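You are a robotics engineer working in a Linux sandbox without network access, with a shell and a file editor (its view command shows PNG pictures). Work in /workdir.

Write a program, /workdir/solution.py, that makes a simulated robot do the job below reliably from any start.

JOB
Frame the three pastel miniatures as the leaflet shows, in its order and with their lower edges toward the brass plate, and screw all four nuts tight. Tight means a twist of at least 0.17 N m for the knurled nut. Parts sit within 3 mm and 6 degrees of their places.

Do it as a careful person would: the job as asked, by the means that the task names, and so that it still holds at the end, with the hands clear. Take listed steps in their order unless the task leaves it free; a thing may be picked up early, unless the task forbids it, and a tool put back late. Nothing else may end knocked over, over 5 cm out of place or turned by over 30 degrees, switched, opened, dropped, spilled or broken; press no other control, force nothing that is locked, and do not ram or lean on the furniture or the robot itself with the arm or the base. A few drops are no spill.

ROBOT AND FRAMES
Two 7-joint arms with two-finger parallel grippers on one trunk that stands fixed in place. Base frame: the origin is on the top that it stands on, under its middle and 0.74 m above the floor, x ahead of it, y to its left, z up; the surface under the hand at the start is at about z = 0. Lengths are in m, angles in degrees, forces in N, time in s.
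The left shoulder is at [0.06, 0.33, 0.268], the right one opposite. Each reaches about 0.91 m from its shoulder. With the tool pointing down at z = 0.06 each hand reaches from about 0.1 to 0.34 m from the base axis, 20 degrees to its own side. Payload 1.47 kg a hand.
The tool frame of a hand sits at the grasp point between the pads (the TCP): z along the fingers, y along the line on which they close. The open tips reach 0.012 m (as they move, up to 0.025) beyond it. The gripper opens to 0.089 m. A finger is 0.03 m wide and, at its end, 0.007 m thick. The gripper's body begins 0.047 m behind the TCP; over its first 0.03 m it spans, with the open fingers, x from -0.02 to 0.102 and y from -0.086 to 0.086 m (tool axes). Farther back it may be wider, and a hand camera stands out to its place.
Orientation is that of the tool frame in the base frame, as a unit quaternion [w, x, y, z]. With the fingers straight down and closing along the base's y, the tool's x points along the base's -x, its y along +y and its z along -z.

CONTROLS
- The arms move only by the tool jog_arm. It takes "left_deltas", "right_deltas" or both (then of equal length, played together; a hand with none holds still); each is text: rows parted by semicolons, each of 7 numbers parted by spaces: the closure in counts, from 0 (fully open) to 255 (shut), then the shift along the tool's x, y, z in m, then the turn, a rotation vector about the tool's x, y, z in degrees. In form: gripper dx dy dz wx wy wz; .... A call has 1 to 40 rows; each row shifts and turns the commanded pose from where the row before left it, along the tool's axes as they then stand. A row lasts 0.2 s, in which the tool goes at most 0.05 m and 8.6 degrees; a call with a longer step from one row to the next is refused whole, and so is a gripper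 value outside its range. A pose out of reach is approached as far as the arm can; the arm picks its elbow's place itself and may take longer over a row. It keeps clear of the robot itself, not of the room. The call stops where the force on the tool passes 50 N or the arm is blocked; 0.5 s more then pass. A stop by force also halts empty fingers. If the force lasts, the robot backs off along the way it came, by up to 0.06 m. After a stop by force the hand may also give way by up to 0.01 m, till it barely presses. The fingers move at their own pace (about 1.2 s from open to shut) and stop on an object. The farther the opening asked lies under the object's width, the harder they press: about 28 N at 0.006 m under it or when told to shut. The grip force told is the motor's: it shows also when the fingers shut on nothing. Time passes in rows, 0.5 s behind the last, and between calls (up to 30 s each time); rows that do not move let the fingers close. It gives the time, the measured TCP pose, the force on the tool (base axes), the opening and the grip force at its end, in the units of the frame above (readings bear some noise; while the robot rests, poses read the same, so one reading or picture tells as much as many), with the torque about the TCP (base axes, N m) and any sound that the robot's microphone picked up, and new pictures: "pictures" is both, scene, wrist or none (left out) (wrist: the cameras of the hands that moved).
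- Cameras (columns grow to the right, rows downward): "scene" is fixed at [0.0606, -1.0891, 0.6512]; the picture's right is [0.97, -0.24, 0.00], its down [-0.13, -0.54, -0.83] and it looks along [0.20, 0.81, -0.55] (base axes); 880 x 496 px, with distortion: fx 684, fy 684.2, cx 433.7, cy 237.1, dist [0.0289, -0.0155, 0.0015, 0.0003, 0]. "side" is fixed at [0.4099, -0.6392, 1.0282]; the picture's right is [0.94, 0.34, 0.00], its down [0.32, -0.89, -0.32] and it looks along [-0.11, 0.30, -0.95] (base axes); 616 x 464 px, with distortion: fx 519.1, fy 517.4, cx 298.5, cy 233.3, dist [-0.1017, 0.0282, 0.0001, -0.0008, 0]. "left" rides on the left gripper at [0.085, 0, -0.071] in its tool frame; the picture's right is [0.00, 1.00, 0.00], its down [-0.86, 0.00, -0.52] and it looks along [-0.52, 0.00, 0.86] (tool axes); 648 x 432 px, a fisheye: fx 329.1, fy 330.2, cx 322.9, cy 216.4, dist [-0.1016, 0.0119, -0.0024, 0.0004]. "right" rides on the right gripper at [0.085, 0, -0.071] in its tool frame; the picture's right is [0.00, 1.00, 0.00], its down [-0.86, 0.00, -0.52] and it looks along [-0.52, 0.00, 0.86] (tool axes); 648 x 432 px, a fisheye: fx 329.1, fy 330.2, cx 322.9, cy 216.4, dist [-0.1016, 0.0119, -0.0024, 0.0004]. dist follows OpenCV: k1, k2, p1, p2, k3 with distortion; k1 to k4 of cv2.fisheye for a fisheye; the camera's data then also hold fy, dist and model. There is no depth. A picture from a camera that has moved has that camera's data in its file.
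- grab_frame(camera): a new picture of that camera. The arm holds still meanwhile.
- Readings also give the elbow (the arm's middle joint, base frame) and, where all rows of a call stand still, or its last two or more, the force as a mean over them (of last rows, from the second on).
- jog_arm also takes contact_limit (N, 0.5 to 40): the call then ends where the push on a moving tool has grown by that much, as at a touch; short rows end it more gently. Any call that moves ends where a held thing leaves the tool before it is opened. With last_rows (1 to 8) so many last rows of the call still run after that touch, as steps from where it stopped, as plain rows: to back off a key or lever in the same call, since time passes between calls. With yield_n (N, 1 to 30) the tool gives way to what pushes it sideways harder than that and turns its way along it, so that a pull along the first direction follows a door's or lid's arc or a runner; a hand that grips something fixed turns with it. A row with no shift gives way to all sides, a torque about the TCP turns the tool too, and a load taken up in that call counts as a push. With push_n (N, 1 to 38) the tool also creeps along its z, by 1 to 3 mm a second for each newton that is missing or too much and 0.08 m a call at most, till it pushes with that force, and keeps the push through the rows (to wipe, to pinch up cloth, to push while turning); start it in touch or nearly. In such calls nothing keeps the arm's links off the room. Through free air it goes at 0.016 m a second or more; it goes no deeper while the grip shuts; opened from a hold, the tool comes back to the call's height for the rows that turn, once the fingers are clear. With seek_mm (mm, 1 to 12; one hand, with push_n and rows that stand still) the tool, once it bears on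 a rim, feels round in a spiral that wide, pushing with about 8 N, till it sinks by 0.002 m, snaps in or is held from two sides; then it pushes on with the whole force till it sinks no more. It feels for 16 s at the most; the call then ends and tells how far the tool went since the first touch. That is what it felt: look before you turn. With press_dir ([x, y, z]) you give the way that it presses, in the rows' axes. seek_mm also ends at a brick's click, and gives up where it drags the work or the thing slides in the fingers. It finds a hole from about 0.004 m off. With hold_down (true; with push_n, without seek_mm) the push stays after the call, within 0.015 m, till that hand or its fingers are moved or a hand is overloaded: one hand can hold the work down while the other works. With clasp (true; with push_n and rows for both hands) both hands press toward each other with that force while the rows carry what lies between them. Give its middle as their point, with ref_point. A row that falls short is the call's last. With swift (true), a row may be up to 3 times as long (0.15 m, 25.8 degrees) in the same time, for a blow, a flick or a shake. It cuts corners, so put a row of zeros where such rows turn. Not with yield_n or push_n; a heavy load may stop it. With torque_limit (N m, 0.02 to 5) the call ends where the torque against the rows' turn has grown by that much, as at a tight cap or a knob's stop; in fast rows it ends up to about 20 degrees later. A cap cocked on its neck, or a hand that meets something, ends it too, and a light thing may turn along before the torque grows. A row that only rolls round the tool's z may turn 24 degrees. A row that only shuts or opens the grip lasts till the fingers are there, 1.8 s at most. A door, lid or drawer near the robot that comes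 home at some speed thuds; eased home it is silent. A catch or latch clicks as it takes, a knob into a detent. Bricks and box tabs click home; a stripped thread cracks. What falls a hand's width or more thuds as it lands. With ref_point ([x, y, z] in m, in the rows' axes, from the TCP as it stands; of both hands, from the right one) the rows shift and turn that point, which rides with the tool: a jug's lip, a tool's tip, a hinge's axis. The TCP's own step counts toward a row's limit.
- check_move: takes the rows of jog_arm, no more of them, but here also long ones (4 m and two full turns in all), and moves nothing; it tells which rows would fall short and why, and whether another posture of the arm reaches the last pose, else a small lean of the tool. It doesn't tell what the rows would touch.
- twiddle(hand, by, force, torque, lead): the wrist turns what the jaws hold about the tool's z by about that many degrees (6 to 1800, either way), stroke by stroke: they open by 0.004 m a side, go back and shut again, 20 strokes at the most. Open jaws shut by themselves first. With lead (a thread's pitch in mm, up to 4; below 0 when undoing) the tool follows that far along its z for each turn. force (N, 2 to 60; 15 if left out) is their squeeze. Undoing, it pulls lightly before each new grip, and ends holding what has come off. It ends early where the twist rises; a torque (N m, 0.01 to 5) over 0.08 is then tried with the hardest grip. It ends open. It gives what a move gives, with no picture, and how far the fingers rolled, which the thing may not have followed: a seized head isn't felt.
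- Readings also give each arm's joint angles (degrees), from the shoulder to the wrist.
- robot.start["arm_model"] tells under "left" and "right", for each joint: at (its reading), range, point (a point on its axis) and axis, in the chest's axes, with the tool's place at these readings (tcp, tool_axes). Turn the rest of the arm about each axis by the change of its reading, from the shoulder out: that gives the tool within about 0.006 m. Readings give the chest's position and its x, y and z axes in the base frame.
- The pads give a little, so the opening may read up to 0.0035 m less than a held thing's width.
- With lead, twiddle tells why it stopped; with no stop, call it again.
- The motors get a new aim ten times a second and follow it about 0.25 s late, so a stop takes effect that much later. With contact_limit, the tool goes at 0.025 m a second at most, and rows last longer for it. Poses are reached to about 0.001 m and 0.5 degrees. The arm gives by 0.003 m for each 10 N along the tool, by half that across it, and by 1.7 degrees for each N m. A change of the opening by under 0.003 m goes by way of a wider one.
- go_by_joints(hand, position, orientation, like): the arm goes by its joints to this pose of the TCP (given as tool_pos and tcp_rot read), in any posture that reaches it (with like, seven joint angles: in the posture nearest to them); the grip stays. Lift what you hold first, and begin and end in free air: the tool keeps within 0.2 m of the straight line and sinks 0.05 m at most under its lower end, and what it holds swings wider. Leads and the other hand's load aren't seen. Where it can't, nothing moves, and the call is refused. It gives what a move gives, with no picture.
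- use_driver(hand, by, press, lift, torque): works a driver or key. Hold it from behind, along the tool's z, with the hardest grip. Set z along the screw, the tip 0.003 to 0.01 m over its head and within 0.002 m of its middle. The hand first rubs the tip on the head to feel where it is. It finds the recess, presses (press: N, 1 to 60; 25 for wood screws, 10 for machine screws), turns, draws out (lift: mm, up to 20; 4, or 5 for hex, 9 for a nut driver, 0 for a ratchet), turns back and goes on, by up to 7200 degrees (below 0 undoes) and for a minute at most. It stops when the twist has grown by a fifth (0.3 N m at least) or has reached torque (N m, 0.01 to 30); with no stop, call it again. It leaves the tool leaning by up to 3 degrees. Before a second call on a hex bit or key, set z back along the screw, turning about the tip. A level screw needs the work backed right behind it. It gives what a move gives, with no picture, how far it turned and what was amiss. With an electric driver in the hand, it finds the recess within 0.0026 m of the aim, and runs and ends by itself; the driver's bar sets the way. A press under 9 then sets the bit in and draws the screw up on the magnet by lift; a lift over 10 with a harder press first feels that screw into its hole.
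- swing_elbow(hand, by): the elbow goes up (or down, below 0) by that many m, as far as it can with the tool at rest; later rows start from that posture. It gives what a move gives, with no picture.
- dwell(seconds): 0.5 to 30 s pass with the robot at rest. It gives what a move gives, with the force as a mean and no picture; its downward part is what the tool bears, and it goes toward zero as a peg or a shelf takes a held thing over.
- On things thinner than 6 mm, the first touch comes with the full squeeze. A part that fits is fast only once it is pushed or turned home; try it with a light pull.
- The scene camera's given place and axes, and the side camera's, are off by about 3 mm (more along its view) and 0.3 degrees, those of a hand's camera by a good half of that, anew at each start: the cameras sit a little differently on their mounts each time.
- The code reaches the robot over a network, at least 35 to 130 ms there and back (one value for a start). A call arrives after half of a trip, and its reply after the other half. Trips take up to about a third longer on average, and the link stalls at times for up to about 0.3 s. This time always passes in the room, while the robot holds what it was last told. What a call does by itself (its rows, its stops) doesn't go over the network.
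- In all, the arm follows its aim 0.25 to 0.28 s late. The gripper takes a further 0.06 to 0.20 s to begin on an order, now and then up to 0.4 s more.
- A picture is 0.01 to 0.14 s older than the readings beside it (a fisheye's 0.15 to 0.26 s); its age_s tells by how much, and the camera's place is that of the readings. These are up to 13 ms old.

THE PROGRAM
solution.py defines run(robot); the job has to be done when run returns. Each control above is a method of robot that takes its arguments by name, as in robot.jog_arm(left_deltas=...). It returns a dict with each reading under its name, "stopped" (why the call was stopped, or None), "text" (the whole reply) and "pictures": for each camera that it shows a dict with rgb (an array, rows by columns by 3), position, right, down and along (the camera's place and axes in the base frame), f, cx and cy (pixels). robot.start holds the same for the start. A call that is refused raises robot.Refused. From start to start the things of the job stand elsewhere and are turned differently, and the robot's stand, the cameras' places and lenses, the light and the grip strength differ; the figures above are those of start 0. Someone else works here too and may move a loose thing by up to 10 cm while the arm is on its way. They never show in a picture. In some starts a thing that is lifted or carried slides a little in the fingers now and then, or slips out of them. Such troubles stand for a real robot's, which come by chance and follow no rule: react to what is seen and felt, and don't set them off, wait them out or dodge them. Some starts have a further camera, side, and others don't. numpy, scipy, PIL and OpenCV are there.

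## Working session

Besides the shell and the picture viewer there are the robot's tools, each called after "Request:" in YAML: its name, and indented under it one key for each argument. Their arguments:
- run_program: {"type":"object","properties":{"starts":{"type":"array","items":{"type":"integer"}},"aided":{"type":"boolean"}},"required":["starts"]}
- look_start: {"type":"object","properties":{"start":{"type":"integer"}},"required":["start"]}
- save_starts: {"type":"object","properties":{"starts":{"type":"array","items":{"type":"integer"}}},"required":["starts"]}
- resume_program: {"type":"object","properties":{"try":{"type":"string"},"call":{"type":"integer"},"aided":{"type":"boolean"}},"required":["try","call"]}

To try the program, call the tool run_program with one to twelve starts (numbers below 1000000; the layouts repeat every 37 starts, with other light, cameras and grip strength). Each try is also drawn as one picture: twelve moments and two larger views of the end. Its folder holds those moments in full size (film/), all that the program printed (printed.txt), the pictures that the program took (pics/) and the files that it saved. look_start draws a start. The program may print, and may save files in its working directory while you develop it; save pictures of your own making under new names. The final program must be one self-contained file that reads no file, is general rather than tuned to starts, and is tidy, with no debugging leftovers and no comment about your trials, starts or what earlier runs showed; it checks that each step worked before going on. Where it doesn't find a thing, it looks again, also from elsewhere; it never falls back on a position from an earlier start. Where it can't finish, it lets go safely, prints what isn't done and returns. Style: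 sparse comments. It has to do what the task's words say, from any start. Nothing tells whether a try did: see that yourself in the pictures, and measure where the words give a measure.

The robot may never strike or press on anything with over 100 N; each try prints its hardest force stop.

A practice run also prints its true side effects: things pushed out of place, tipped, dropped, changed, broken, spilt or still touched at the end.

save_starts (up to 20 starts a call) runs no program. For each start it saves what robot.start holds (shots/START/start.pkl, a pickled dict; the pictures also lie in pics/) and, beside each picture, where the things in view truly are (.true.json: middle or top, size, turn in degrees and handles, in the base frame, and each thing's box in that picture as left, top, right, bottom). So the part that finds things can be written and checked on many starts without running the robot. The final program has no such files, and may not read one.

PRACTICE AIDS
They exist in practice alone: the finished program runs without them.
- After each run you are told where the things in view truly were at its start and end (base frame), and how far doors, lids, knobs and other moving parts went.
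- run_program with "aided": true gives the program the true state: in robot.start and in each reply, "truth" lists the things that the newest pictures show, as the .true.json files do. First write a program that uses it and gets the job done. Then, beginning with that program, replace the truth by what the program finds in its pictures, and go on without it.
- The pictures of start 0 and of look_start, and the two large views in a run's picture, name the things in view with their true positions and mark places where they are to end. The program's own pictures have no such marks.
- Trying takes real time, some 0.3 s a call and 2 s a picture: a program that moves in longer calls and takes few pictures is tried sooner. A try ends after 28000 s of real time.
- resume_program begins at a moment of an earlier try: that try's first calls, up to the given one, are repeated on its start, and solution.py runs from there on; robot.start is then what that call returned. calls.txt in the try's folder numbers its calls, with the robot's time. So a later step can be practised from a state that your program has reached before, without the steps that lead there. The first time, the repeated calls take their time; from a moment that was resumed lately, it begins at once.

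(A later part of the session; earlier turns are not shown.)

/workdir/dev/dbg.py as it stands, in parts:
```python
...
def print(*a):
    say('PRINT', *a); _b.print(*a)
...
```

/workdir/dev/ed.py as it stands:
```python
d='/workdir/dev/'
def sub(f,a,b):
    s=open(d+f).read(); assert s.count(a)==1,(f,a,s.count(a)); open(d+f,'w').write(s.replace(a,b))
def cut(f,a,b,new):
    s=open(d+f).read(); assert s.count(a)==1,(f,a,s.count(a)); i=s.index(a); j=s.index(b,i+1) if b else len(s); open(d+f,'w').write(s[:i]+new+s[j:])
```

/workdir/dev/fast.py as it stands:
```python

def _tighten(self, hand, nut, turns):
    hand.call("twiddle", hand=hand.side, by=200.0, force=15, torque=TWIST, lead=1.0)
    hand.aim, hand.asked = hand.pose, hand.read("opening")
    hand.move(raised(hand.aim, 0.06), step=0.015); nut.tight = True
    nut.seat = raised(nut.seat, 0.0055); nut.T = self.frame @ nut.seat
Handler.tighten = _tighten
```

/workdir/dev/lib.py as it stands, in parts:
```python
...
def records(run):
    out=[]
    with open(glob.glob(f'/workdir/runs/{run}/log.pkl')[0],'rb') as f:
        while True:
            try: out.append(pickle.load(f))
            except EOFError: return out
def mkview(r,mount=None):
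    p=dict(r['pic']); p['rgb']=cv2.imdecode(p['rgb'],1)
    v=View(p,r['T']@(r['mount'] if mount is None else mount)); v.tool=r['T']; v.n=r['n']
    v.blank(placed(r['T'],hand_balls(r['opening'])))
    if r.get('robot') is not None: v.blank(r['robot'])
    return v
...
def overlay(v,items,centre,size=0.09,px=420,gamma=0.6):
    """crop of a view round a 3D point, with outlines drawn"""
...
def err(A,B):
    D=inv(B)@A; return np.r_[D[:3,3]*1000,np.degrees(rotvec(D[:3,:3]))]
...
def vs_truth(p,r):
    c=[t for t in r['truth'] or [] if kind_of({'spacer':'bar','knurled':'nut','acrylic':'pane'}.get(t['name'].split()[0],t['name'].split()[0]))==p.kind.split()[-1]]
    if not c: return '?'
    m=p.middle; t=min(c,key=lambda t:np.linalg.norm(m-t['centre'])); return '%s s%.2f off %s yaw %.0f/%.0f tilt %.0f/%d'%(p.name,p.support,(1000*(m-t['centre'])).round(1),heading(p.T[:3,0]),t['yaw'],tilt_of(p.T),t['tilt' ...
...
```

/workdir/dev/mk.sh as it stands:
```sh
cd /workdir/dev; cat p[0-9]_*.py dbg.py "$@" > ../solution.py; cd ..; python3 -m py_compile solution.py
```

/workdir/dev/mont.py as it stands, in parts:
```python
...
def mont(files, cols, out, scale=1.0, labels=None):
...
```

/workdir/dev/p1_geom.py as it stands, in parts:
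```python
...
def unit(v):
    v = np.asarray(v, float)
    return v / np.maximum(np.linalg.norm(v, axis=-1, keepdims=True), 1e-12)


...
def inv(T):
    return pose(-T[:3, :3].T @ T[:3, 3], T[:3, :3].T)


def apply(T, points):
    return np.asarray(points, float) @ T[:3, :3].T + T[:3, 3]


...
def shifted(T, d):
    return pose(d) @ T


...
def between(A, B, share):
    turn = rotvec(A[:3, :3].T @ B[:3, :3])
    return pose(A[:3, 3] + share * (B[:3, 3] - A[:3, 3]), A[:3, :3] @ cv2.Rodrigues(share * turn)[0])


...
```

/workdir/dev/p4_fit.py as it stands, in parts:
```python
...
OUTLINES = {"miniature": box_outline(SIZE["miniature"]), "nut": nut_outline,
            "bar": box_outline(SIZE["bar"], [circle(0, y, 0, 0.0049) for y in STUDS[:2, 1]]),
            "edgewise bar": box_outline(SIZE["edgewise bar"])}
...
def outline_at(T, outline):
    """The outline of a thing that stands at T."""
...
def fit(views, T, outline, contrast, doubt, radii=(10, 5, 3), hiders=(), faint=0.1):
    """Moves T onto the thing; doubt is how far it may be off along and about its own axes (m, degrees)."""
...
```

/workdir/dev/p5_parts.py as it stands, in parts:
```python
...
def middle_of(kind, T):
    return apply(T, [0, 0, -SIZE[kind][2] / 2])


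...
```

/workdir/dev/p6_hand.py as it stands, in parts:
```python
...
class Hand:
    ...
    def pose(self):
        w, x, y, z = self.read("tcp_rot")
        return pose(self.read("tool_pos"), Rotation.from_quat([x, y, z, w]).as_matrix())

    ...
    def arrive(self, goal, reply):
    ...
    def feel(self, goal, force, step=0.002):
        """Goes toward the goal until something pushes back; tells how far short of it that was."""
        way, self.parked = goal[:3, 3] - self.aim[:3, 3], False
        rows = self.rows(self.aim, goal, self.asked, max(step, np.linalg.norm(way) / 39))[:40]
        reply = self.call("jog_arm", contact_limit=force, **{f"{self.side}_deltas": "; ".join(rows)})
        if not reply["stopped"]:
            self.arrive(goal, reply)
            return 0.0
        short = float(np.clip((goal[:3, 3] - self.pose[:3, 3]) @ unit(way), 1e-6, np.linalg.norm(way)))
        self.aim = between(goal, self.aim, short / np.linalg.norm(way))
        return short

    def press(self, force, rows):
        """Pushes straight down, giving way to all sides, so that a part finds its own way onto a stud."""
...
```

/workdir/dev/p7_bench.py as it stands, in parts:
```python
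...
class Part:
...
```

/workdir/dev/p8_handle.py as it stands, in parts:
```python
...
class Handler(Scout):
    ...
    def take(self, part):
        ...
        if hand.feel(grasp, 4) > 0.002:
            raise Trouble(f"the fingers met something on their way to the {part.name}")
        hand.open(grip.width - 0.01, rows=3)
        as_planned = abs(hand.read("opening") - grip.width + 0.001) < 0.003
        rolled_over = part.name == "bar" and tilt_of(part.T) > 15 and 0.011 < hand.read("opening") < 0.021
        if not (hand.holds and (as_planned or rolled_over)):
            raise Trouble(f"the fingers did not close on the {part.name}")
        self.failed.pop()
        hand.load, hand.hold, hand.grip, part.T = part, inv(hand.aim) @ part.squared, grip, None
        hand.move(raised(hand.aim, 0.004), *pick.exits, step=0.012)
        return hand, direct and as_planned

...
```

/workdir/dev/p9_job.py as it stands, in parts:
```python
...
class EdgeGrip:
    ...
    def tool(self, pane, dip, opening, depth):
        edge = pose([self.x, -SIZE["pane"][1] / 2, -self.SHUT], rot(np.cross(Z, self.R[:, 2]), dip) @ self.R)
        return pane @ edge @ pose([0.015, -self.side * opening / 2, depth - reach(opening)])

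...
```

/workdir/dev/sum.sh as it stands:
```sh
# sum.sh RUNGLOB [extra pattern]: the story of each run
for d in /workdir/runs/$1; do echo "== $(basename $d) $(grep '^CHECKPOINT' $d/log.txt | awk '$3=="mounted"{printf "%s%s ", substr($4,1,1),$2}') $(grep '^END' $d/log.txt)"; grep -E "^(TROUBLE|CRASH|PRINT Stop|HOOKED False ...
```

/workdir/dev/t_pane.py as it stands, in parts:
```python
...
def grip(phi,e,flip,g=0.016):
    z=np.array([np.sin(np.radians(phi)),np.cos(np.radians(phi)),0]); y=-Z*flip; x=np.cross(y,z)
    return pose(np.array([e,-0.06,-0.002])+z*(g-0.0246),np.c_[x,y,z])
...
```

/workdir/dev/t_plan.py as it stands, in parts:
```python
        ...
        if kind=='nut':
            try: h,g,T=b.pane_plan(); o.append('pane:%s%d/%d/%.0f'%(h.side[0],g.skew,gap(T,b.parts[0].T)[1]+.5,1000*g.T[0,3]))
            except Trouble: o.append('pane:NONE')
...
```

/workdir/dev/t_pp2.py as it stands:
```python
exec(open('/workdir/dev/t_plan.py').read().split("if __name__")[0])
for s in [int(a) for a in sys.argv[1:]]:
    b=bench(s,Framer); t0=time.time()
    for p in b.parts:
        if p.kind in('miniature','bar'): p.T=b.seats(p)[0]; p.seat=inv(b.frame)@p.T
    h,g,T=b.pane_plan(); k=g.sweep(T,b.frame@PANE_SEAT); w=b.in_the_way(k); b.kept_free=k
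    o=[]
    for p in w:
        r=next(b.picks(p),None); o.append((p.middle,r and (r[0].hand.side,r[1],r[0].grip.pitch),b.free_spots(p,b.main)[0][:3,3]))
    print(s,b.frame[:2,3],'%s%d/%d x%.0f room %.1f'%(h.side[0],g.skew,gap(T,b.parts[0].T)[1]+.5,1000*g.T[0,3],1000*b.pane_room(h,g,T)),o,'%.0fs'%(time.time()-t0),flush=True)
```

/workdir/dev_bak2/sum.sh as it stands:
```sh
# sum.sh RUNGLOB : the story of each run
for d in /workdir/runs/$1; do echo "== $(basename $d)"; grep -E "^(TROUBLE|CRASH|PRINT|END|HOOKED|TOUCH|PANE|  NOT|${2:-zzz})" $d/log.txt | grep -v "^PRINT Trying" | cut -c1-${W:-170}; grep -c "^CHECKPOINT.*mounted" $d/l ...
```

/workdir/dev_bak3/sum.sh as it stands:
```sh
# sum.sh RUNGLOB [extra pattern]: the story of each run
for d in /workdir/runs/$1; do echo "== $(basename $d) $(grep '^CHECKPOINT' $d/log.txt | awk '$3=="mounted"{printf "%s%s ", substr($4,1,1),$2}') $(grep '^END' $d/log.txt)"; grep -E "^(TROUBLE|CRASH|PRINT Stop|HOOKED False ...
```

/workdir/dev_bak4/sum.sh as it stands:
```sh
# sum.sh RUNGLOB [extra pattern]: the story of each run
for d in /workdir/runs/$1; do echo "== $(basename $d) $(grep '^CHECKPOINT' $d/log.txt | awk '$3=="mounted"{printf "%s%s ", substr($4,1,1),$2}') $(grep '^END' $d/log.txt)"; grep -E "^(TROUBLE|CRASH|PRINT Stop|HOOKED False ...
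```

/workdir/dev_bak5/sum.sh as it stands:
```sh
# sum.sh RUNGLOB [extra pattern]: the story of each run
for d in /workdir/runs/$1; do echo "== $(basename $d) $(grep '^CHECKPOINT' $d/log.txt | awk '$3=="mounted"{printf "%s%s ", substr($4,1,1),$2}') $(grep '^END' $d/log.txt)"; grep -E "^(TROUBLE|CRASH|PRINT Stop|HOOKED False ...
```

```bash
cd /workdir; N=20 sh dev/sum.sh '038*'; grep -v DEV runs/038_start126/log.txt | grep -B14 -A22 "TROUBLE in gauge" | cut -c1-190; grep -v DEV runs/038_start103/log.txt | grep -B2 -A1 refused | cut -c1-190 | sed 's/go_by_joints go_by_joints was refused//' | uniq -c
```

```text
== 038_start103 s76 b106 m191 b221 b251 p322 n352 n382 n412 n476  END real 1066s cpu 81s undone []
T take the moonlight needs another grip
 @ 116 recover moonlight
 @ 146 recover moonlight
 @ 434 recover nut
== 038_start109 s82 b112 m142 b172 b202 p271 n327 n385 n428 n569  END real 1228s cpu 78s undone []
 gauged birch SLID [-0.1 2.5 0.76 -0. 0. 0. ] off [ 0.2 0.1 -0.4] yaw -90/-90 tilt 0/0
T take the nut slipped out of the fingers
 @ 286 recover nut
T take the nut slipped out of the fingers
 @ 342 recover nut
T arrive stopped (right hand): the held thing left the tool; the commanded pose is now the measured one
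T screw_on the nut slipped out of the fingers
 @ 444 recover nut
 @ 486 recover nut
 @ 528 recover nut
== 038_start110 s113 b143 m220 b251 b282 p422 n461 n491 n624 n657  END real 1491s cpu 128s undone []
T arrive the right hand fell short
 @ 67 recover sunset
 gauged birch SLID [ 0. -1.8 1.24 0. 0. 0. ] off [ 0.1 0.3 -0.3] yaw -90/-90 tilt 0/0
T insert the moonlight cannot reach its seat
 @ 169 recover moonlight
T take_pane a loose part has to be moved out of the hand's way
 @ 310 recover pane
 @ 338 recover nut
T take the nut is not where it was seen
 @ 502 recover nut
T arrive the left hand fell short
 @ 518 recover nut
T arrive the left hand fell short
 @ 543 recover nut
T arrive the left hand fell short
 gauged nut SLID [ 0.17 -1.81 1.82 -0.4 -0.01 0. ] off [ 0.2 0.1 -0. ] yaw -0/-150 tilt 0/0
 @ 576 recover nut
 gauged nut SLID [ 2.2 -0.08 -0.26 0.01 -0.03 0. ] off [-0.3 -0.3 0.7] yaw -90/33 tilt 0/0
== 038_start126 s81 b190 m220 b251 b281 p601 n632 n701 n782 n814  END real 1860s cpu 121s undone []
T insert the birch cannot reach its seat
 @ 106 recover birch
T locate the birch is not where it was seen
 @ 136 recover birch
HOOKED False
HOOKED False
HOOKED False
HOOKED False
HOOKED False
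HOOKED False
HOOKED False
HOOKED False
HOOKED False
HOOKED False
T lay_pane the pane does not go onto the studs
 @ 512 recover pane
T gauge the nut cannot be made out in the fingers
 @ 651 recover nut
T gauge the nut cannot be made out in the fingers
 @ 734 recover nut
== 038_start78 s79 b110 m170 b200 b230 p297 n327 n401 n431 n461  END real 1123s cpu 83s undone []
T insert the moonlight slipped out of the fingers
 @ 126 recover moonlight
T arrive the left hand fell short
 @ 280 recover pane
T arrive the left hand fell short
 @ 360 recover nut
== 038_start98 s129 b159 m189 b219 b249 p311 n341 n371 n401 n431  END real 981s cpu 80s undone []
T locate the sunset is not where it was seen
 @ 62 recover sunset
    r jog #641 1116s [ 0.2925 -0.2906  0.0697] o0.0469 F [-0.1, -0.8, 0.2]    follow<move<take
  ARRIVE off [-1.6  0.4  2.6] follow<move<take<mount
    view 103 r look<take<mount<assemble
  located nut off [ 0. -0.  0.] yaw -90/-42 tilt 0/0
    r jog #644 1118s [ 0.2949 -0.2909  0.0645] o0.0469 F [-0.8, 0.3, -0.2]    follow<move<take
    r jog #645 1121s [ 0.2962 -0.291   0.0356] o0.0469 F [-0.4, -0.3, -1.2]    feel<take<mount
  ARRIVE off [ 2.2  0.  -3.5] feel<take<mount<assemble
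    r jog #647 1124s [ 0.2964 -0.2911  0.0358] o0.0245 F [0.5, 0.2, -0.2]    follow<open<take
    r jog #648 1126s [ 0.2933 -0.2914  0.1151] o0.0245 F [0.4, -1.4, -1.2]    follow<move<take
TOOK nut right 0 0.5 True
  > screw_on
    r jog #649 1129s [ 0.4726 -0.3712  0.1056] o0.0245 F [0.3, 0.3, -0.9]    follow<move<carry<line_up
  ARRIVE off [-2.  -2.6  0. ] follow<move<carry<line_up<screw_on
    view 104 r look<line_up<screw_on<mount
TROUBLE in gauge the nut cannot be made out in the fingers
PRINT Trying again: the nut cannot be made out in the fingers.
CHECKPOINT 651 recover nut
    r jog #653 1132s [ 0.4723 -0.3708  0.1056] o0.0245 F [0.0, 0.1, -0.4]    follow<move<empty_hands<recover
  > lay_down
    r jog #654 1140s [ 0.0676 -0.7638  0.1073] o0.0245 F [0.0, -0.1, -1.1]    follow<move<carry<lay_down
  ARRIVE off [-0.   4.4  1.7] follow<move<carry<lay_down<empty_hands
    view 105 r look<lay_down<empty_hands<recover
TROUBLE in gauge the nut cannot be made out in the fingers
    r jog #658 1144s [ 0.0677 -0.769   0.0413] o0.0245 F [-0.5, -0.1, -1.0]    follow<move<lay_down
    r jog #659 1147s [ 0.0677 -0.77    0.0258] o0.0245 F [-0.4, -0.6, -0.4]  TOUCH  feel<lay_down<empty_hands
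    r jog #660 1148s [ 0.0677 -0.77    0.0257] o0.0370 F [0.4, -0.8, 0.2]    follow<open<let_go<lay_down
    r jog #661 1150s [ 0.0668 -0.7696  0.1105] o0.0370 F [0.1, -0.5, -0.4]    follow<move<let_go<lay_down
  > look_round
    r go_ #663 1152s [ 0.0585 -0.814   0.1414] o0.0370 F [-0.5, -0.2, -0.8] [-88   9  -3 121   1  50 -91]   swing<go<look_from<<genexpr>
    view 106 r look<look_from<<genexpr><look_round<recover
    r go_ #666 1154s [-0.0174 -0.6877  0.1413] o0.0370 F [0.2, -0.6, 0.1] [-104  -13    2  146    1   47 -103]   swing<go<look_from<<genexpr>
    view 107 r look<look_from<<genexpr><look_round<recover
    r go_ #669 1158s [-0.0478 -0.7441  0.1408] o0.0370 F [-0.3, -0.5, 0.5] [-107   -1    2  133    0   48  -45]   swing<go<look_from<<genexpr>
    view 108 r look<look_from<<genexpr><look_round<recover
  loose nut[ 321 -463   18] nut[ 214 -270   14]t41 nut[  68 -770    8]
MOUNT nut
    r jog #672 1161s [-0.0477 -0.7439  0.1408] o0.0468 F [0.1, -0.2, -0.2]    follow<open<reach_for<take
    r go_ #673 1164s [ 0.3211 -0.4626  0.1198] o0.0468 F [0.1, -0.1, -0.7] [-27 -26   1 161   0  45  63]   swing<go<reach_for<take
    view 109 r look<take<mount<assemble
    r jog #676 1166s [ 0.2694 -0.4623  0.1286] o0.0468 F [-0.2, 0.1, -0.6]    follow<move<sidestep<take
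    view 110 r look<take<mount<assemble
  located nut off [0.3 0.1 0. ] yaw -90/28 tilt 0/0
  loose nut[ 321 -463   18] nut[ 214 -270   14]t41 nut[  68 -770    8]
    r jog #679 1168s [ 0.2701 -0.4623  0.1287] o0.0468 F [-0.1, 0.5, 0.0]    follow<open<take
    r jog #680 1169s [ 0.3222 -0.464   0.0672] o0.0468 F [-0.7, -0.5, 0.4]    follow<move<take
      1     l jog #284 447s [ 0.3657 -0.2611  0.1259] o0.0042 F [-0.3, 0.0, -1.1]    follow<move<carry<lay_pane
      1     l jog #285 448s [ 0.3581 -0.2607  0.0955] o0.0042 F [0.0, -0.1, -2.0]    follow<move<lay_pane
      1    !! r : it found no way there; nothing moved swing<go<look_from<<genexpr> o 0.0231 [-0.1489 -0.6949  0.2599] t447.8  1
      1     r go_ #286 451s [ 0.2642 -0.7219  0.1653] o0.0231 F [0.1, 0.6, -0.2] [-79   3  20 124  -9  59 -84]   swing<go<look_from<<genexpr>
      1     r go_ #287 454s [ 0.5282 -0.3356  0.1309] o0.0231 F [0.1, 0.1, 0.5] [ -63   16   64  125  -19   50 -167]   swing<go<look_from<<genexpr>
      1     view 59 r look<look_from<<genexpr><watch_pane<lay_pane
      2    !! r : it found no way there; nothing moved swing<go<look_from<<genexpr> o 0.0231 [ 0.5282 -0.3356  0.1309] t455.4  1
      1     r go_ #290 458s [ 0.5282 -0.3361  0.1911] o0.0231 F [0.4, 0.1, 0.5] [ -79   12   82  121  -14   59 -170]   swing<go<look_from<<genexpr>
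      9    !! r : it found no way there; nothing moved swing<go<look_from<<genexpr> o 0.0231 [ 0.5282 -0.3361  0.1911] t458.0  1
      1     r go_ #291 461s [ 0.4858 -0.0913  0.1312] o0.0231 F [-0.4, 0.4, -0.8] [ -43   52   87  117  -56   71 -173]   swing<go<look_from<<genexpr>
```

```bash
cd /workdir/dev; grep -B3 "TROUBLE in gauge" ../runs/038_start126/log.txt | grep view; cat > t_u2.py <<'E'
from lib import *
R=records('038_start126'); ims=[]
for i,r in enumerate(R):
    if r['load']=='nut':
        v=mkview(r); hold=r['hold']; pivot=pose(middle_of('nut',hold)); outline,start=outline_at(inv(pivot)@hold,OUTLINES['nut']),v.tool@pivot
        T,s=fit([v],start,outline,other_colour,[0.004,0.0005,0.002,0.5,5,0.5],(4,3)); T=T@inv(pivot)@hold
        p=Part('nut','nut',T); print(i,r['tag'][:30],'%.2f'%s,err(T,v.tool@hold),vs_truth(p,r))
        if len(ims)<8: ims.append(overlay(v,[(T,OUTLINES['nut'],(0,255,0))],middle_of('nut',T),0.035,300))
mont(ims,4,'/workdir/v/a.png',1,list(range(len(ims))))
E
python3 t_u2.py
```

```text
    view 104 r look<line_up<screw_on<mount
    view 105 r look<lay_down<empty_hands<recover
99 look<line_up<screw_on<mount 0.95 [-1.9   -0.115 -0.124  0.028 -0.363 -0.   ] nut s1.00 off [-0.1  0.4  0.4] yaw -90/59 tilt 0/0
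100 look<line_up<screw_on<mount 0.95 [-0.117 -0.042 -0.129  0.026  0.018 -0.   ] nut s1.00 off [-0.1  0.3 -0. ] yaw -90/59 tilt 0/1
104 look<line_up<screw_on<mount 0.44 [-0.553  0.147  0.066 -0.009 -0.393  0.002] nut s1.00 off [-2.4  0.8  0.1] yaw -90/-41 tilt 1/0
105 look<lay_down<empty_hands<reco 0.35 [-0.447  0.124  0.028 -0.008 -0.452  0.003] nut s1.00 off [-0.4 -1.6  0.6] yaw -0/48 tilt 0/0
112 look<line_up<screw_on<mount 0.97 [-0.747 -0.157 -0.176  0.027 -0.664  0.   ] nut s1.00 off [-0.3 -0.1  0.5] yaw -90/28 tilt 0/0
113 look<line_up<screw_on<mount 0.96 [ 0.042 -0.044  0.05   0.015  0.042 -0.   ] nut s1.00 off [-0.5 -0.   0.8] yaw -90/29 tilt 0/1
119 look<lay_down<mount<assemble 0.85 [-0.264  0.608  0.531 -0.081 -0.051 -0.   ] nut s1.00 off [-0.3  0.1  0.5] yaw -0/125 tilt 0/0
126 look<line_up<screw_on<mount 0.95 [-1.126 -0.086  0.059  0.019 -0.227 -0.   ] nut s1.00 off [-0.1  0.7 -0.1] yaw -90/126 tilt 0/0
127 look<line_up<screw_on<mount 0.96 [-0.063 -0.044 -0.079  0.003 -0.04   0.   ] nut s1.00 off [-0.   0.5  0.5] yaw -90/125 tilt 0/0
131 look<line_up<screw_on<mount 0.95 [-0.85  -0.117 -0.439  0.019 -0.471 -0.   ] nut s1.00 off [-0.   0.6 -0. ] yaw -90/49 tilt 0/0
132 look<line_up<screw_on<mount 0.96 [-0.142 -0.038 -0.161  0.017  0.058 -0.   ] nut s1.00 off [0.4 0.7 0.6] yaw -90/49 tilt 0/0
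```

View /workdir/v/a.png

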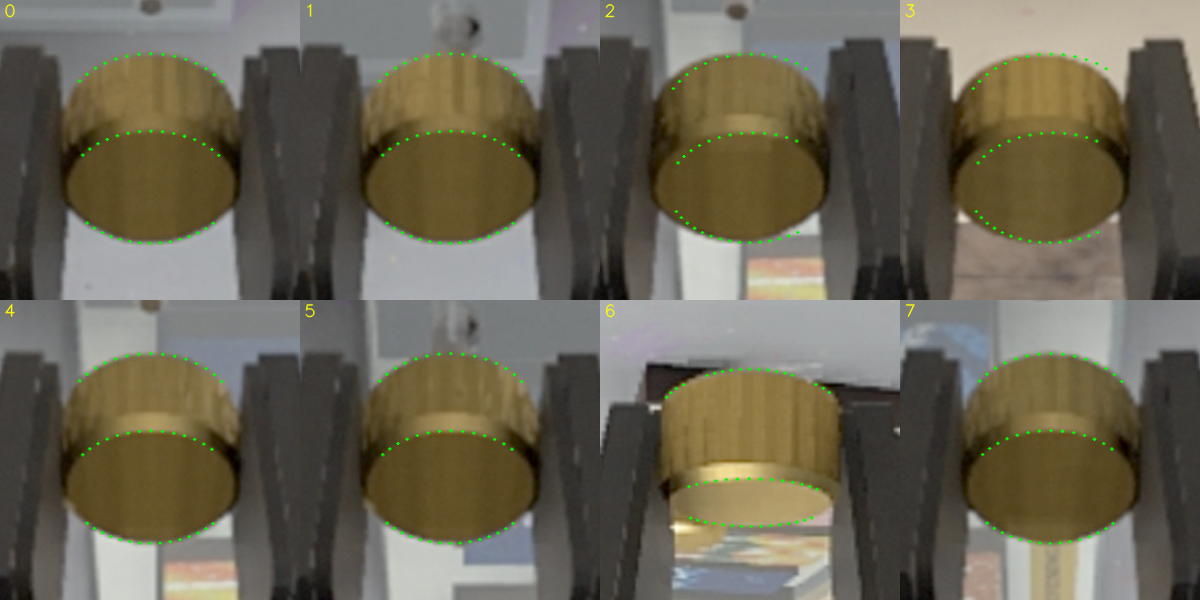

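```bash
cd /workdir/dev; python3 - <<'E'
from ed import *
sub('p8_handle.py','''        hand.load, hand.hold, hand.grip, part.T = part, inv(hand.aim) @ part.squared, grip, None
''','''        missed = apply(inv(grasp), hand.aim[:3, 3]) * [1, 0, 1]
        hand.load, hand.hold, hand.grip, part.T = part, shifted(inv(grip.T), -missed), grip, None
''')
E
sed -i 's/try: h,g,T=b.pane_plan()/try: h,g,T,_=next(b.pane_plans())/' t_plan.py; sed -i 's/h,g,T=b.pane_plan()/h,g,T,_=next(b.pane_plans())/; s/b.pane_room(h,g,T)/b.pane_way(h,g,T)[1]/' t_pp2.py; python3 t_pp2.py 0 1 5 7 33 35; sh mk.sh trace.py fast.py; grep -v DEV ../runs/038_start78/log.txt | grep -B12 -A3 "CHECKPOINT 360" | cut -c1-240; grep -v DEV ../runs/038_start109/log.txt | grep -A400 "CHECKPOINT 444" | grep "CHECKP\|loose\|TOOK\|perched\|located" | cut -c1-200
```

```text
0 [ 0.428 -0.25 ] l28/180 x-2 room 22.0 [] 4s
1 [0.428 0.15 ] l-10/0 x1 room 15.5 [] 5s
5 [ 0.55  -0.228] r20/180 x-1 room 22.0 [] 4s
7 [ 0.428 -0.2  ] l20/180 x-1 room 22.0 [] 4s
33 [0.428 0.25 ] l-28/0 x27 room 15.5 [] 10s
35 [ 0.428 -0.3  ] l35/180 x-2 room 14.9 [] 3s
    r jog #351 600s [ 0.4406 -0.5157  0.0344] o0.0467 F [-0.1, -0.2, 0.1]    feel<take<mount
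    r jog #352 602s [ 0.4406 -0.5156  0.0345] o0.0250 F [1.3, 0.0, 0.0]    follow<open<take
    r jog #353 605s [ 0.4407 -0.5277  0.1174] o0.0250 F [-0.2, 0.9, -0.3]    follow<move<take
TOOK nut right 15 1.8 False
  > lay_down
    r jog #354 609s [ 0.1883 -0.7571  0.1112] o0.0250 F [0.8, -0.5, -0.9]    follow<move<carry<lay_down
    view 69 r look<lay_down<mount<assemble
  gauged nut  [ 0.32  0.23  0.38  0.41  0.   -0.  ] off [ 0.  -0.2 -0.2] yaw 0/27 tilt 1/1
    r jog #357 612s [ 0.1888 -0.7577  0.0447] o0.0250 F [1.0, 0.5, 0.5]    follow<move<lay_down
    r jog #358 614s [ 0.1882 -0.7576  0.03  ] o0.0250 F [0.0, 0.4, 0.1]    feel<lay_down<mount
    r jog #359 615s [ 0.1882 -0.7576  0.03  ] o0.0370 F [-0.1, -0.1, 0.1]    follow<open<let_go<lay_down
    r jog #360 617s [ 0.1886 -0.7656  0.1139] o0.0370 F [0.0, 0.5, 0.1]    follow<move<let_go<lay_down
CHECKPOINT 360 recover nut
  > look_round
    r go_ #363 620s [ 0.2283 -0.8441  0.1371] o0.0370 F [-0.2, -0.2, 0.1] [ -71   19   -1  108    0   53 -132]   swing<go<look_from<<genexpr>
    view 70 r look<look_from<<genexpr><look_round<recover
CHECKPOINT 444 recover nut
  loose nut[ 362 -551   18]t180
  loose nut[ 362 -552   17]t178
  located nut off [ 0.7 -0.6  0. ] yaw -90/-96 tilt 180/180
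  loose nut[ 362 -552   18]t180
  located nut off [ 0.6 -0.5  0. ] yaw -90/-96 tilt 180/180
TOOK nut right -135 9.8 False
CHECKPOINT 486 recover nut
  loose nut[ 151 -758   13]t90
CHECKPOINT 497 moved nut
  loose nut[ 151 -758   13]t90
  located nut off [ 0.1 -0.   0.4] yaw -0/90 tilt 91/90
  loose nut[ 151 -758   13]t91
  located nut off [-0.  -0.   0.2] yaw -0/90 tilt 91/90
TOOK nut right -45 3.5 False
CHECKPOINT 528 recover nut
  loose nut[ 148 -763    8]
CHECKPOINT 539 moved nut
  located nut off [-0.4  0.4 -0. ] yaw -90/-151 tilt 0/0
  loose nut[ 148 -763    8]
  located nut off [-0.4  0.5  0. ] yaw -90/-151 tilt 0/0
TOOK nut right 0 0.5 True
CHECKPOINT 569 mounted nut
```

```bash
cd /workdir/dev; python3 - <<'E'
from ed import *
sub('p6_hand.py','''        if not reply["stopped"]:
            self.arrive(goal, reply)
            return 0.0
        short = float(np.clip((goal[:3, 3] - self.pose[:3, 3]) @ unit(way), 1e-6, np.linalg.norm(way)))
        self.aim = between(goal, self.aim, short / np.linalg.norm(way))
        return short
''','''        if not reply["stopped"]:
            self.arrive(goal, reply)
        short = float(np.clip((goal[:3, 3] - self.pose[:3, 3]) @ unit(way), 1e-6, np.linalg.norm(way)))
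        if not reply["stopped"]:
            return short if short > 0.004 else 0.0
        self.aim = between(goal, self.aim, short / np.linalg.norm(way))
        return short
''')
E
sh mk.sh trace.py fast.py
```

```text
(no output)
```

Request:
run_program:
  starts: [115,163,107,95,97,100]
  aided: true

```text
start 115: the program ran to its end; ended at 983 s after 592 calls; force stops 0; side effects: none; picture: runs/040_start115/film.png
truly, at the start (base frame, m): sunset miniature middle [0.209, -0.291, 0.016], turned -43.0 degrees; birch miniature middle [0.047, -0.488, 0.006], turned 29.0 degrees; moonlight miniature middle [0.201, -0.195, 0.016], turned 108.0 degrees; spacer bar middle [0.067, -0.177, 0.007], turned 155.0 degrees; spacer bar middle [0.242, -0.625, 0.017], turned 53.0 degrees; acrylic pane middle [0.273, 0.025, 0.04], turned 0.0 degrees; knurled nut middle [0.434, -0.515, 0.012], turned -68.0 degrees; knurled nut middle [0.345, -0.454, 0.018], turned 7.0 degrees; knurled nut middle [0.278, -0.536, 0.018], turned 2.0 degrees; knurled nut middle [0.391, -0.572, 0.018], turned -1.0 degrees; leaflet middle [0.551, -0.271, 0.133], turned -89.0 degrees; frame back middle [0.328, -0.25, 0.03], turned -90.0 degrees; framing work board middle [0.273, -0.25, 0.019], turned -90.0 degrees
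truly, at the end (base frame, m): sunset miniature middle [0.332, -0.177, 0.028], turned -90.0 degrees; birch miniature middle [0.331, -0.248, 0.028], turned -90.0 degrees; moonlight miniature middle [0.331, -0.32, 0.028], turned -90.0 degrees; spacer bar middle [0.328, -0.13, 0.032], turned 90.0 degrees; spacer bar middle [0.326, -0.368, 0.032], turned -90.0 degrees; acrylic pane middle [0.327, -0.248, 0.04], turned -90.0 degrees; knurled nut middle [0.282, -0.368, 0.055], turned -174.0 degrees; knurled nut middle [0.283, -0.13, 0.055], turned 169.0 degrees; knurled nut middle [0.373, -0.13, 0.055], turned 81.0 degrees; knurled nut middle [0.372, -0.368, 0.055], turned 158.0 degrees
Trying again: the nut slipped out of the fingers.

start 163: the program ran to its end; ended at 2086 s after 1256 calls; force stops 0; side effects: none; picture: runs/040_start163/film.png
truly, at the start (base frame, m): sunset miniature middle [0.358, -0.615, 0.016], turned 30.0 degrees; birch miniature middle [0.19, -0.186, 0.011], turned -40.0 degrees; moonlight miniature middle [0.184, -0.471, 0.011], turned 39.0 degrees; spacer bar middle [0.422, -0.472, 0.017], turned 6.0 degrees; spacer bar middle [0.475, -0.598, 0.017], turned 167.0 degrees; acrylic pane middle [0.373, 0.025, 0.04], turned 0.0 degrees; knurled nut middle [0.312, -0.243, 0.018], turned 61.0 degrees; knurled nut middle [0.321, -0.463, 0.018], turned 28.0 degrees; knurled nut middle [0.215, -0.27, 0.013], turned 45.0 degrees; knurled nut middle [0.294, -0.291, 0.018], turned -42.0 degrees; leaflet middle [0.642, -0.249, 0.133], turned -92.0 degrees; frame back middle [0.428, -0.25, 0.03], turned -90.0 degrees; framing work board middle [0.373, -0.25, 0.019], turned -90.0 degrees
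truly, at the end (base frame, m): sunset miniature middle [0.432, -0.179, 0.028], turned -90.0 degrees; birch miniature middle [0.432, -0.251, 0.028], turned -90.0 degrees; moonlight miniature middle [0.432, -0.323, 0.028], turned -90.0 degrees; spacer bar middle [0.428, -0.132, 0.032], turned -90.0 degrees; spacer bar middle [0.428, -0.369, 0.032], turned 90.0 degrees; acrylic pane middle [0.429, -0.25, 0.04], turned -90.0 degrees; knurled nut middle [0.383, -0.132, 0.055], turned -142.0 degrees; knurled nut middle [0.321, -0.463, 0.018], turned 28.0 degrees; knurled nut middle [0.214, -0.27, 0.013], turned 43.0 degrees; knurled nut middle [0.353, -0.228, 0.023], turned 52.0 degrees
Trying again: the pane slipped out of the fingers.
Trying again: the nut is not where it was seen.
Trying again: the nut slipped out of the fingers.
Trying again: the nut is not where it was seen.
Trying again: no hand could get at the nut.
Trying again: no hand could get at the nut.
Trying again: no hand could get at the nut.
Trying again: no hand could get at the nut.
Trying again: no hand could get at the nut.
Trying again: no hand could get at the nut.
Trying again: no hand could get at the nut.
Trying again: no hand could get at the nut.
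Trying again: no hand could get at the nut.
Trying again: no hand could get at the nut.
Trying again: no hand could get at the nut.
Trying again: no hand could get at the nut.
Trying again: no hand could get at the nut.
Trying again: no hand could get at the nut.
Trying again: no hand could get at the nut.
Trying again: no hand could get at the nut.
Trying again: no hand could get at the nut.
Trying again: no hand could get at the nut.
Trying again: no hand could get at the nut.
Trying again: no hand could get at the nut.
Trying again: no hand could get at the nut.
Stopped: the nut could not be put in. Not done: nut, nut, nut.

start 107: the program ran to its end; ended at 768 s after 427 calls; force stops 0; side effects: none; picture: runs/040_start107/film.png
truly, at the start (base frame, m): sunset miniature middle [0.342, -0.063, 0.016], turned -89.0 degrees; birch miniature middle [0.304, 0.065, 0.016], turned 17.0 degrees; moonlight miniature middle [0.262, 0.425, 0.016], turned 18.0 degrees; spacer bar middle [0.438, 0.06, 0.017], turned -117.0 degrees; spacer bar middle [0.221, -0.026, 0.016], turned 69.0 degrees; acrylic pane middle [0.373, 0.525, 0.04], turned 0.0 degrees; knurled nut middle [0.162, 0.15, 0.008], turned -153.0 degrees; knurled nut middle [0.313, -0.122, 0.018], turned 162.0 degrees; knurled nut middle [0.414, -0.114, 0.018], turned -137.0 degrees; knurled nut middle [0.204, -0.093, 0.008], turned 112.0 degrees; leaflet middle [0.641, 0.187, 0.133], turned -89.0 degrees; frame back middle [0.428, 0.25, 0.03], turned -90.0 degrees; framing work board middle [0.373, 0.25, 0.019], turned -90.0 degrees
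truly, at the end (base frame, m): sunset miniature middle [0.427, 0.321, 0.029], turned -90.0 degrees; birch miniature middle [0.428, 0.248, 0.028], turned -88.0 degrees; moonlight miniature middle [0.43, 0.176, 0.028], turned -89.0 degrees; spacer bar middle [0.421, 0.367, 0.032], turned 92.0 degrees; spacer bar middle [0.426, 0.13, 0.032], turned -89.0 degrees; acrylic pane middle [0.424, 0.247, 0.04], turned 91.0 degrees; knurled nut middle [0.377, 0.366, 0.055], turned 10.0 degrees; knurled nut middle [0.382, 0.128, 0.055], turned -37.0 degrees; knurled nut middle [0.472, 0.13, 0.055], turned 25.0 degrees; knurled nut middle [0.467, 0.368, 0.055], turned -88.0 degrees
Trying again: the sunset is not where it was seen.

start 95: the program ran to its end; ended at 1159 s after 629 calls; force stops 0; side effects: none; picture: runs/040_start95/film.png
truly, at the start (base frame, m): sunset miniature middle [0.189, -0.235, 0.011], turned -139.0 degrees; birch miniature middle [0.264, -0.122, 0.016], turned -166.0 degrees; moonlight miniature middle [0.224, -0.412, 0.016], turned -108.0 degrees; spacer bar middle [0.146, -0.509, 0.007], turned 172.0 degrees; spacer bar middle [0.507, -0.535, 0.017], turned 12.0 degrees; acrylic pane middle [0.373, 0.025, 0.04], turned 0.0 degrees; knurled nut middle [0.476, -0.446, 0.018], turned 163.0 degrees; knurled nut middle [0.267, -0.274, 0.018], turned -164.0 degrees; knurled nut middle [0.366, -0.558, 0.018], turned -167.0 degrees; knurled nut middle [0.431, -0.558, 0.018], turned 117.0 degrees; leaflet middle [0.644, -0.245, 0.133], turned -91.0 degrees; frame back middle [0.428, -0.25, 0.03], turned -90.0 degrees; framing work board middle [0.373, -0.25, 0.019], turned -90.0 degrees
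truly, at the end (base frame, m): sunset miniature middle [0.431, -0.178, 0.028], turned -91.0 degrees; birch miniature middle [0.429, -0.25, 0.028], turned -91.0 degrees; moonlight miniature middle [0.428, -0.322, 0.028], turned -91.0 degrees; spacer bar middle [0.423, -0.368, 0.032], turned 89.0 degrees; spacer bar middle [0.427, -0.131, 0.032], turned -91.0 degrees; acrylic pane middle [0.425, -0.249, 0.04], turned -91.0 degrees; knurled nut middle [0.382, -0.13, 0.055], turned -36.0 degrees; knurled nut middle [0.469, -0.369, 0.055], turned 173.0 degrees; knurled nut middle [0.472, -0.131, 0.055], turned -9.0 degrees; knurled nut middle [0.379, -0.368, 0.055], turned -82.0 degrees
Trying again: the right hand fell short.
Trying again: the right hand fell short.
Trying again: the right hand fell short.
Trying again: the right hand fell short.
Trying again: the moonlight cannot reach its seat.
Trying again: the bar is not where it was seen.

start 97: the program ran to its end; ended at 682 s after 428 calls; force stops 0; side effects: none; picture: runs/040_start97/film.png
truly, at the start (base frame, m): sunset miniature middle [0.501, -0.436, 0.016], turned -152.0 degrees; birch miniature middle [0.327, -0.218, 0.016], turned 20.0 degrees; moonlight miniature middle [0.376, -0.324, 0.016], turned -165.0 degrees; spacer bar middle [0.709, -0.576, 0.017], turned 151.0 degrees; spacer bar middle [0.517, -0.618, 0.007], turned 14.0 degrees; acrylic pane middle [0.317, -0.072, 0.04], turned 45.0 degrees; knurled nut middle [0.74, -0.399, 0.018], turned -171.0 degrees; knurled nut middle [0.424, -0.407, 0.012], turned -102.0 degrees; knurled nut middle [0.59, -0.41, 0.018], turned 135.0 degrees; knurled nut middle [0.453, -0.499, 0.008], turned -10.0 degrees; leaflet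 middle [0.655, -0.03, 0.133], turned -46.0 degrees; frame back middle [0.55, -0.228, 0.03], turned -45.0 degrees; framing work board middle [0.511, -0.267, 0.019], turned -45.0 degrees
truly, at the end (base frame, m): sunset miniature middle [0.5, -0.174, 0.028], turned -46.0 degrees; birch miniature middle [0.55, -0.226, 0.028], turned -46.0 degrees; moonlight miniature middle [0.6, -0.278, 0.028], turned -47.0 degrees; spacer bar middle [0.464, -0.143, 0.032], turned 134.0 degrees; spacer bar middle [0.63, -0.315, 0.032], turned -46.0 degrees; acrylic pane middle [0.547, -0.228, 0.04], turned -46.0 degrees; knurled nut middle [0.662, -0.283, 0.055], turned -11.0 degrees; knurled nut middle [0.598, -0.346, 0.055], turned 100.0 degrees; knurled nut middle [0.432, -0.175, 0.055], turned -67.0 degrees; knurled nut middle [0.497, -0.112, 0.055], turned 148.0 degrees; leaflet middle [0.655, -0.03, 0.133], turned -46.0 degrees

start 100: the program ran to its end; ended at 698 s after 423 calls; force stops 0; side effects: none; picture: runs/040_start100/film.png
truly, at the start (base frame, m): sunset miniature middle [0.335, -0.187, 0.016], turned 116.0 degrees; birch miniature middle [0.379, -0.474, 0.006], turned -64.0 degrees; moonlight miniature middle [0.563, -0.578, 0.011], turned -178.0 degrees; spacer bar middle [0.513, -0.412, 0.017], turned -87.0 degrees; spacer bar middle [0.773, -0.432, 0.017], turned 146.0 degrees; acrylic pane middle [0.317, -0.072, 0.04], turned 45.0 degrees; knurled nut middle [0.376, -0.274, 0.018], turned 15.0 degrees; knurled nut middle [0.754, -0.546, 0.018], turned 66.0 degrees; knurled nut middle [0.744, -0.325, 0.018], turned 78.0 degrees; knurled nut middle [0.381, -0.347, 0.018], turned -134.0 degrees; leaflet middle [0.698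, -0.079, 0.133], turned -45.0 degrees; frame back middle [0.55, -0.228, 0.03], turned -45.0 degrees; framing work board middle [0.511, -0.267, 0.019], turned -45.0 degrees
truly, at the end (base frame, m): sunset miniature middle [0.502, -0.175, 0.028], turned -46.0 degrees; birch miniature middle [0.552, -0.226, 0.028], turned -46.0 degrees; moonlight miniature middle [0.601, -0.278, 0.028], turned -46.0 degrees; spacer bar middle [0.465, -0.143, 0.032], turned 134.0 degrees; spacer bar middle [0.632, -0.314, 0.032], turned 134.0 degrees; acrylic pane middle [0.548, -0.228, 0.04], turned -45.0 degrees; knurled nut middle [0.663, -0.283, 0.055], turned 173.0 degrees; knurled nut middle [0.498, -0.112, 0.055], turned -90.0 degrees; knurled nut middle [0.433, -0.175, 0.055], turned -122.0 degrees; knurled nut middle [0.599, -0.346, 0.055], turned 25.0 degrees
```

```bash
cd /workdir; N=12 sh dev/sum.sh '040_start163'; grep -v "DEV\| view " runs/040_start163/log.txt | awk '/MOUNT pane/{f=1} f{print} /mounted pane/{exit}' | cut -c1-210 | grep -v "look_from<<genexpr>\|<park" | head -70
```

```text
== 040_start163 s91 b121 m151 b182 b213 p362 n392  END real 3499s cpu 548s undone ['nut', 'nut', 'nut']
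 gauged sunset SLID [ 0.2 -0.2 -3.24 -0.34 0. -0. ] off [-0.6 0.1 -0.5] yaw -90/-90 tilt 0/0
T take_pane the pane slipped out of the fingers
 @ 252 recover pane
T arrive stopped (left hand): the held thing left the tool; the commanded pose is now the measured one
T locate the nut is not where it was seen
 @ 403 recover nut
T screw_on the nut slipped out of the fingers
 @ 432 recover nut
T take the nut is not where it was seen
 @ 452 recover nut
T take no hand could get at the nut
 @ 481 recover nut
MOUNT pane
  > look_round
  loose nut[ 321 -463   18] nut[ 294 -291   18] nut[ 215 -270   14]t41 nut[ 312 -243   18]
    l go_ #225 333s [0.492  0.2988 0.2131] o0.0889 F [0.1, -0.1, 0.1] [  3  -6   1 126   0  60  47]   swing<go<look_at<measure_pane
    l go_ #226 335s [0.3511 0.0017 0.166 ] o0.0889 F [0.7, 0.4, 0.2] [ 43  -2   5 129   0  52  94]   swing<go<look_at<measure_pane
    r go_ #231 342s [ 0.172  -0.7442  0.2361] o0.0235 F [-0.2, -0.4, 0.8] [-71  -8  -4 124  -1  64  35]   swing<go<look_at<measure_pane
    r go_ #232 345s [ 0.4384 -0.5496  0.2118] o0.0235 F [-0.7, -0.1, 0.2] [-31  -5   1 125   0  60  69]   swing<go<look_at<measure_pane
    r go_ #233 346s [ 0.4879 -0.215   0.1864] o0.0235 F [0.0, 0.3, -0.3] [  9  -2   6 127   0  56 104]   swing<go<look_at<measure_pane
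    r go_ #234 349s [0.2848 0.0578 0.1619] o0.0235 F [0.2, -0.3, 0.1] [ 30   1  30 128   0  52 138]   swing<go<look_at<measure_pane
    l go_ #241 361s [0.5219 0.3258 0.2166] o0.0889 F [0.0, -1.0, -0.1] [ -5  -1   5 120   0  61  47]   swing<go<look_at<measure_pane
    l go_ #242 363s [ 0.4342 -0.0008  0.1657] o0.0889 F [0.0, -0.1, 0.3] [ 41   9   0 116   0  54  94]   swing<go<look_at<measure_pane
  loose nut[ 321 -463   18] nut[ 294 -291   18] nut[ 215 -270   14]t41 nut[ 312 -243   18]
  pane found True off [-0.1 -0.5  0. ] yaw 180/0 tilt 0/0
  > slide_pane
    l jog #245 386s [ 0.4344 -0.0012  0.1657] o0.0560 F [-0.6, -0.5, -0.4]    follow<open<reach_for_pane<take_pane
    l go_ #246 388s [ 0.3356 -0.0581  0.1188] o0.0560 F [-0.3, 0.4, -0.1] [ 75  45   0  84 -39 103  56]   swing<go<reach_for_pane<take_pane
    l CHECK every row is in reach
    l jog #248 389s [ 0.3354 -0.0581  0.0756] o0.0560 F [-0.5, -1.0, 0.5]    follow<move<take_pane
    l jog #249 394s [ 0.3538 -0.0247  0.0565] o0.0560 F [0.4, -0.1, 1.2]    feel<take_pane<mount_pane
    l jog #250 400s [ 0.3463 -0.0334  0.0693] o0.0116 F [0.1, -0.5, -1.4]    follow<take_pane<mount_pane
    l jog #251 402s [ 0.3466 -0.0333  0.069 ] o0.0040 F [0.1, -0.2, 0.2]    follow<open<take_pane
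   !! l jog_arm the pane slipped out of the fingers follow<move<take_pane o 0.0 [ 0.3467 -0.0334  0.1491] t403.6  7
TROUBLE in take_pane the pane slipped out of the fingers
PRINT Trying again: the pane slipped out of the fingers.
CHECKPOINT 252 recover pane
MOUNT pane
  > look_round
    l go_ #255 406s [ 0.3468 -0.0339  0.1494] o0.0000 F [0.5, 0.8, -0.4] [ 79  47  -5  84 -44 111  61] stopped (left hand): the held thing left the tool; the commanded pose is now the measured one  swing<go<<ge
TROUBLE in arrive stopped (left hand): the held thing left the tool; the commanded pose is now the measured one
  loose nut[ 321 -463   18] nut[ 294 -291   18] nut[ 215 -270   15]t40 nut[ 312 -243   18]
    l go_ #273 440s [0.4848 0.3026 0.2618] o0.0000 F [0.5, -0.3, 1.0] [-11 -10  14 122   2  68  45]   swing<go<look_at<measure_pane
    l go_ #274 443s [0.3533 0.0124 0.2569] o0.0000 F [0.4, 0.2, -0.3] [ 40  -8   7 121   1  67  93]   swing<go<look_at<measure_pane
    l go_ #277 446s [0.4356 0.0101 0.2566] o0.0000 F [-0.8, -0.8, 0.2] [ 36   4   4 108  -1  68  94]   swing<go<look_at<measure_pane
    r go_ #282 453s [ 0.1707 -0.7438  0.2588] o0.0235 F [-0.1, -0.1, -0.3] [-76  -9   1 121   0  68  34]   swing<go<look_at<measure_pane
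    r go_ #283 456s [ 0.4406 -0.5479  0.2567] o0.0235 F [-0.3, 0.1, 0.1] [-29  -7   0 120   0  67  69]   swing<go<look_at<measure_pane
    r go_ #284 457s [ 0.4919 -0.2108  0.2549] o0.0235 F [0.0, 0.9, 0.8] [ 13  -5   2 118   0  67 103]   swing<go<look_at<measure_pane
    r go_ #285 459s [0.2833 0.0688 0.2528] o0.0235 F [-0.9, -0.1, -0.1] [ 58  -3   3 116   0  67 138]   swing<go<look_at<measure_pane
  loose nut[ 321 -463   18] nut[ 294 -291   18] nut[ 215 -270   15]t40 nut[ 312 -243   18]
  pane found True off [ 0.  -0.2  0. ] yaw 7/7 tilt 0/0
  > slide_pane
    l jog #292 472s [0.3818 0.5993 0.2595] o0.0018 F [-0.4, 0.2, -0.1]    follow<open<slide_pane
    l go_ #293 476s [0.3801 0.1332 0.0975] o0.0018 F [-0.2, 0.6, 0.0] [  29   -5    2  146    0   39 -148]   swing<go<slide_pane
    l jog #294 480s [0.3806 0.1326 0.0578] o0.0018 F [0.4, 0.7, -0.1]    feel<slide_pane<take_pane
    l jog #295 485s [0.3794 0.0936 0.058 ] o0.0017 F [0.0, 1.1, 0.6]    feel<slide_pane<take_pane
    l jog #296 488s [0.3801 0.1332 0.1074] o0.0019 F [0.2, -0.3, -0.2]    follow<move<slide_pane
    l go_ #297 489s [0.4115 0.0263 0.1662] o0.0019 F [-0.6, -0.7, -0.7] [  33    3    8  124   -1   53 -137]   swing<go<look_at<measure_pane
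    l go_ #300 491s [0.4911 0.04   0.1666] o0.0019 F [1.0, -0.2, 0.7] [  34   13    0  111    0   56 -138]   swing<go<look_at<measure_pane
    r go_ #305 499s [ 0.1673 -0.7451  0.2361] o0.0235 F [-0.1, 0.1, -1.0] [-77  -8   1 124   0  64  34]   swing<go<look_at<measure_pane
    r go_ #306 501s [ 0.4332 -0.5536  0.2119] o0.0235 F [0.8, -0.4, -0.3] [-30  -6   0 126   0  60  70]   swing<go<look_at<measure_pane
    r go_ #307 504s [ 0.4892 -0.2251  0.1865] o0.0235 F [-0.1, 0.4, -0.4] [ 10  -2   4 127   0  56 104]   swing<go<look_at<measure_pane
    r go_ #308 505s [0.2924 0.049  0.1618] o0.0235 F [-0.5, 0.3, -1.1] [ 31   0  27 128   0  52 138]   swing<go<look_at<measure_pane
  loose nut[ 321 -463   18] nut[ 294 -291   18] nut[ 215 -270   15]t40 nut[ 312 -243   18]
  pane found True off [0.6 0.1 0. ] yaw 3/3 tilt 0/0
    l jog #315 531s [0.3818 0.6004 0.26  ] o0.0557 F [0.4, -0.3, 0.2]    follow<open<reach_for_pane<take_pane
    l go_ #316 533s [0.5122 0.2778 0.1855] o0.0557 F [0.1, 0.2, 0.0] [ 18  19  -1 100 -20  87  28]   swing<go<reach_for_pane<take_pane
    l go_ #317 535s [ 0.3437 -0.0666  0.1178] o0.0557 F [-0.2, 0.6, -0.3] [ 74  49  -1  77 -38 106  56]   swing<go<reach_for_pane<take_pane
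    l CHECK every row is in reach
    l jog #319 536s [ 0.3446 -0.0663  0.0756] o0.0557 F [-0.6, 0.1, -0.6]    follow<move<take_pane
    l jog #320 541s [ 0.361  -0.0321  0.0565] o0.0557 F [0.6, -0.1, 0.4]    feel<take_pane<mount_pane
    l jog #321 547s [ 0.3538 -0.0402  0.0691] o0.0120 F [0.2, 0.1, -0.7]    follow<take_pane<mount_pane
    l jog #322 548s [ 0.3538 -0.0401  0.0688] o0.0039 F [0.0, -0.5, 0.7]    follow<open<take_pane
    l jog #323 550s [ 0.3535 -0.0408  0.149 ] o0.0039 F [0.3, -0.7, -1.3]    follow<move<take_pane
TOOK pane left 28
CHECKPOINT 323 pane held
  > lay_pane
    l jog #324 553s [ 0.3669 -0.2234  0.1248] o0.0039 F [0.4, 0.3, -1.8]    follow<move<carry<lay_pane
    l jog #325 554s [ 0.3594 -0.2236  0.0944] o0.0039 F [0.1, -0.6, -2.0]    follow<move<lay_pane
  watched [-2.15 -1.67 -1.78 -0.46  0.01 -2.41] off [-0.6  0.6 -1. ] yaw -92/-92 tilt 12/13
    l jog #335 574s [ 0.3608 -0.2286  0.0839] o0.0039 F [-0.6, -0.5, -1.1]    follow<move<lay_pane
  watched [ 0.28  0.25 -0.99 -0.16  0.12  0.22] off [-0.6  0.  -1.7] yaw -90/-90 tilt 12/12
```

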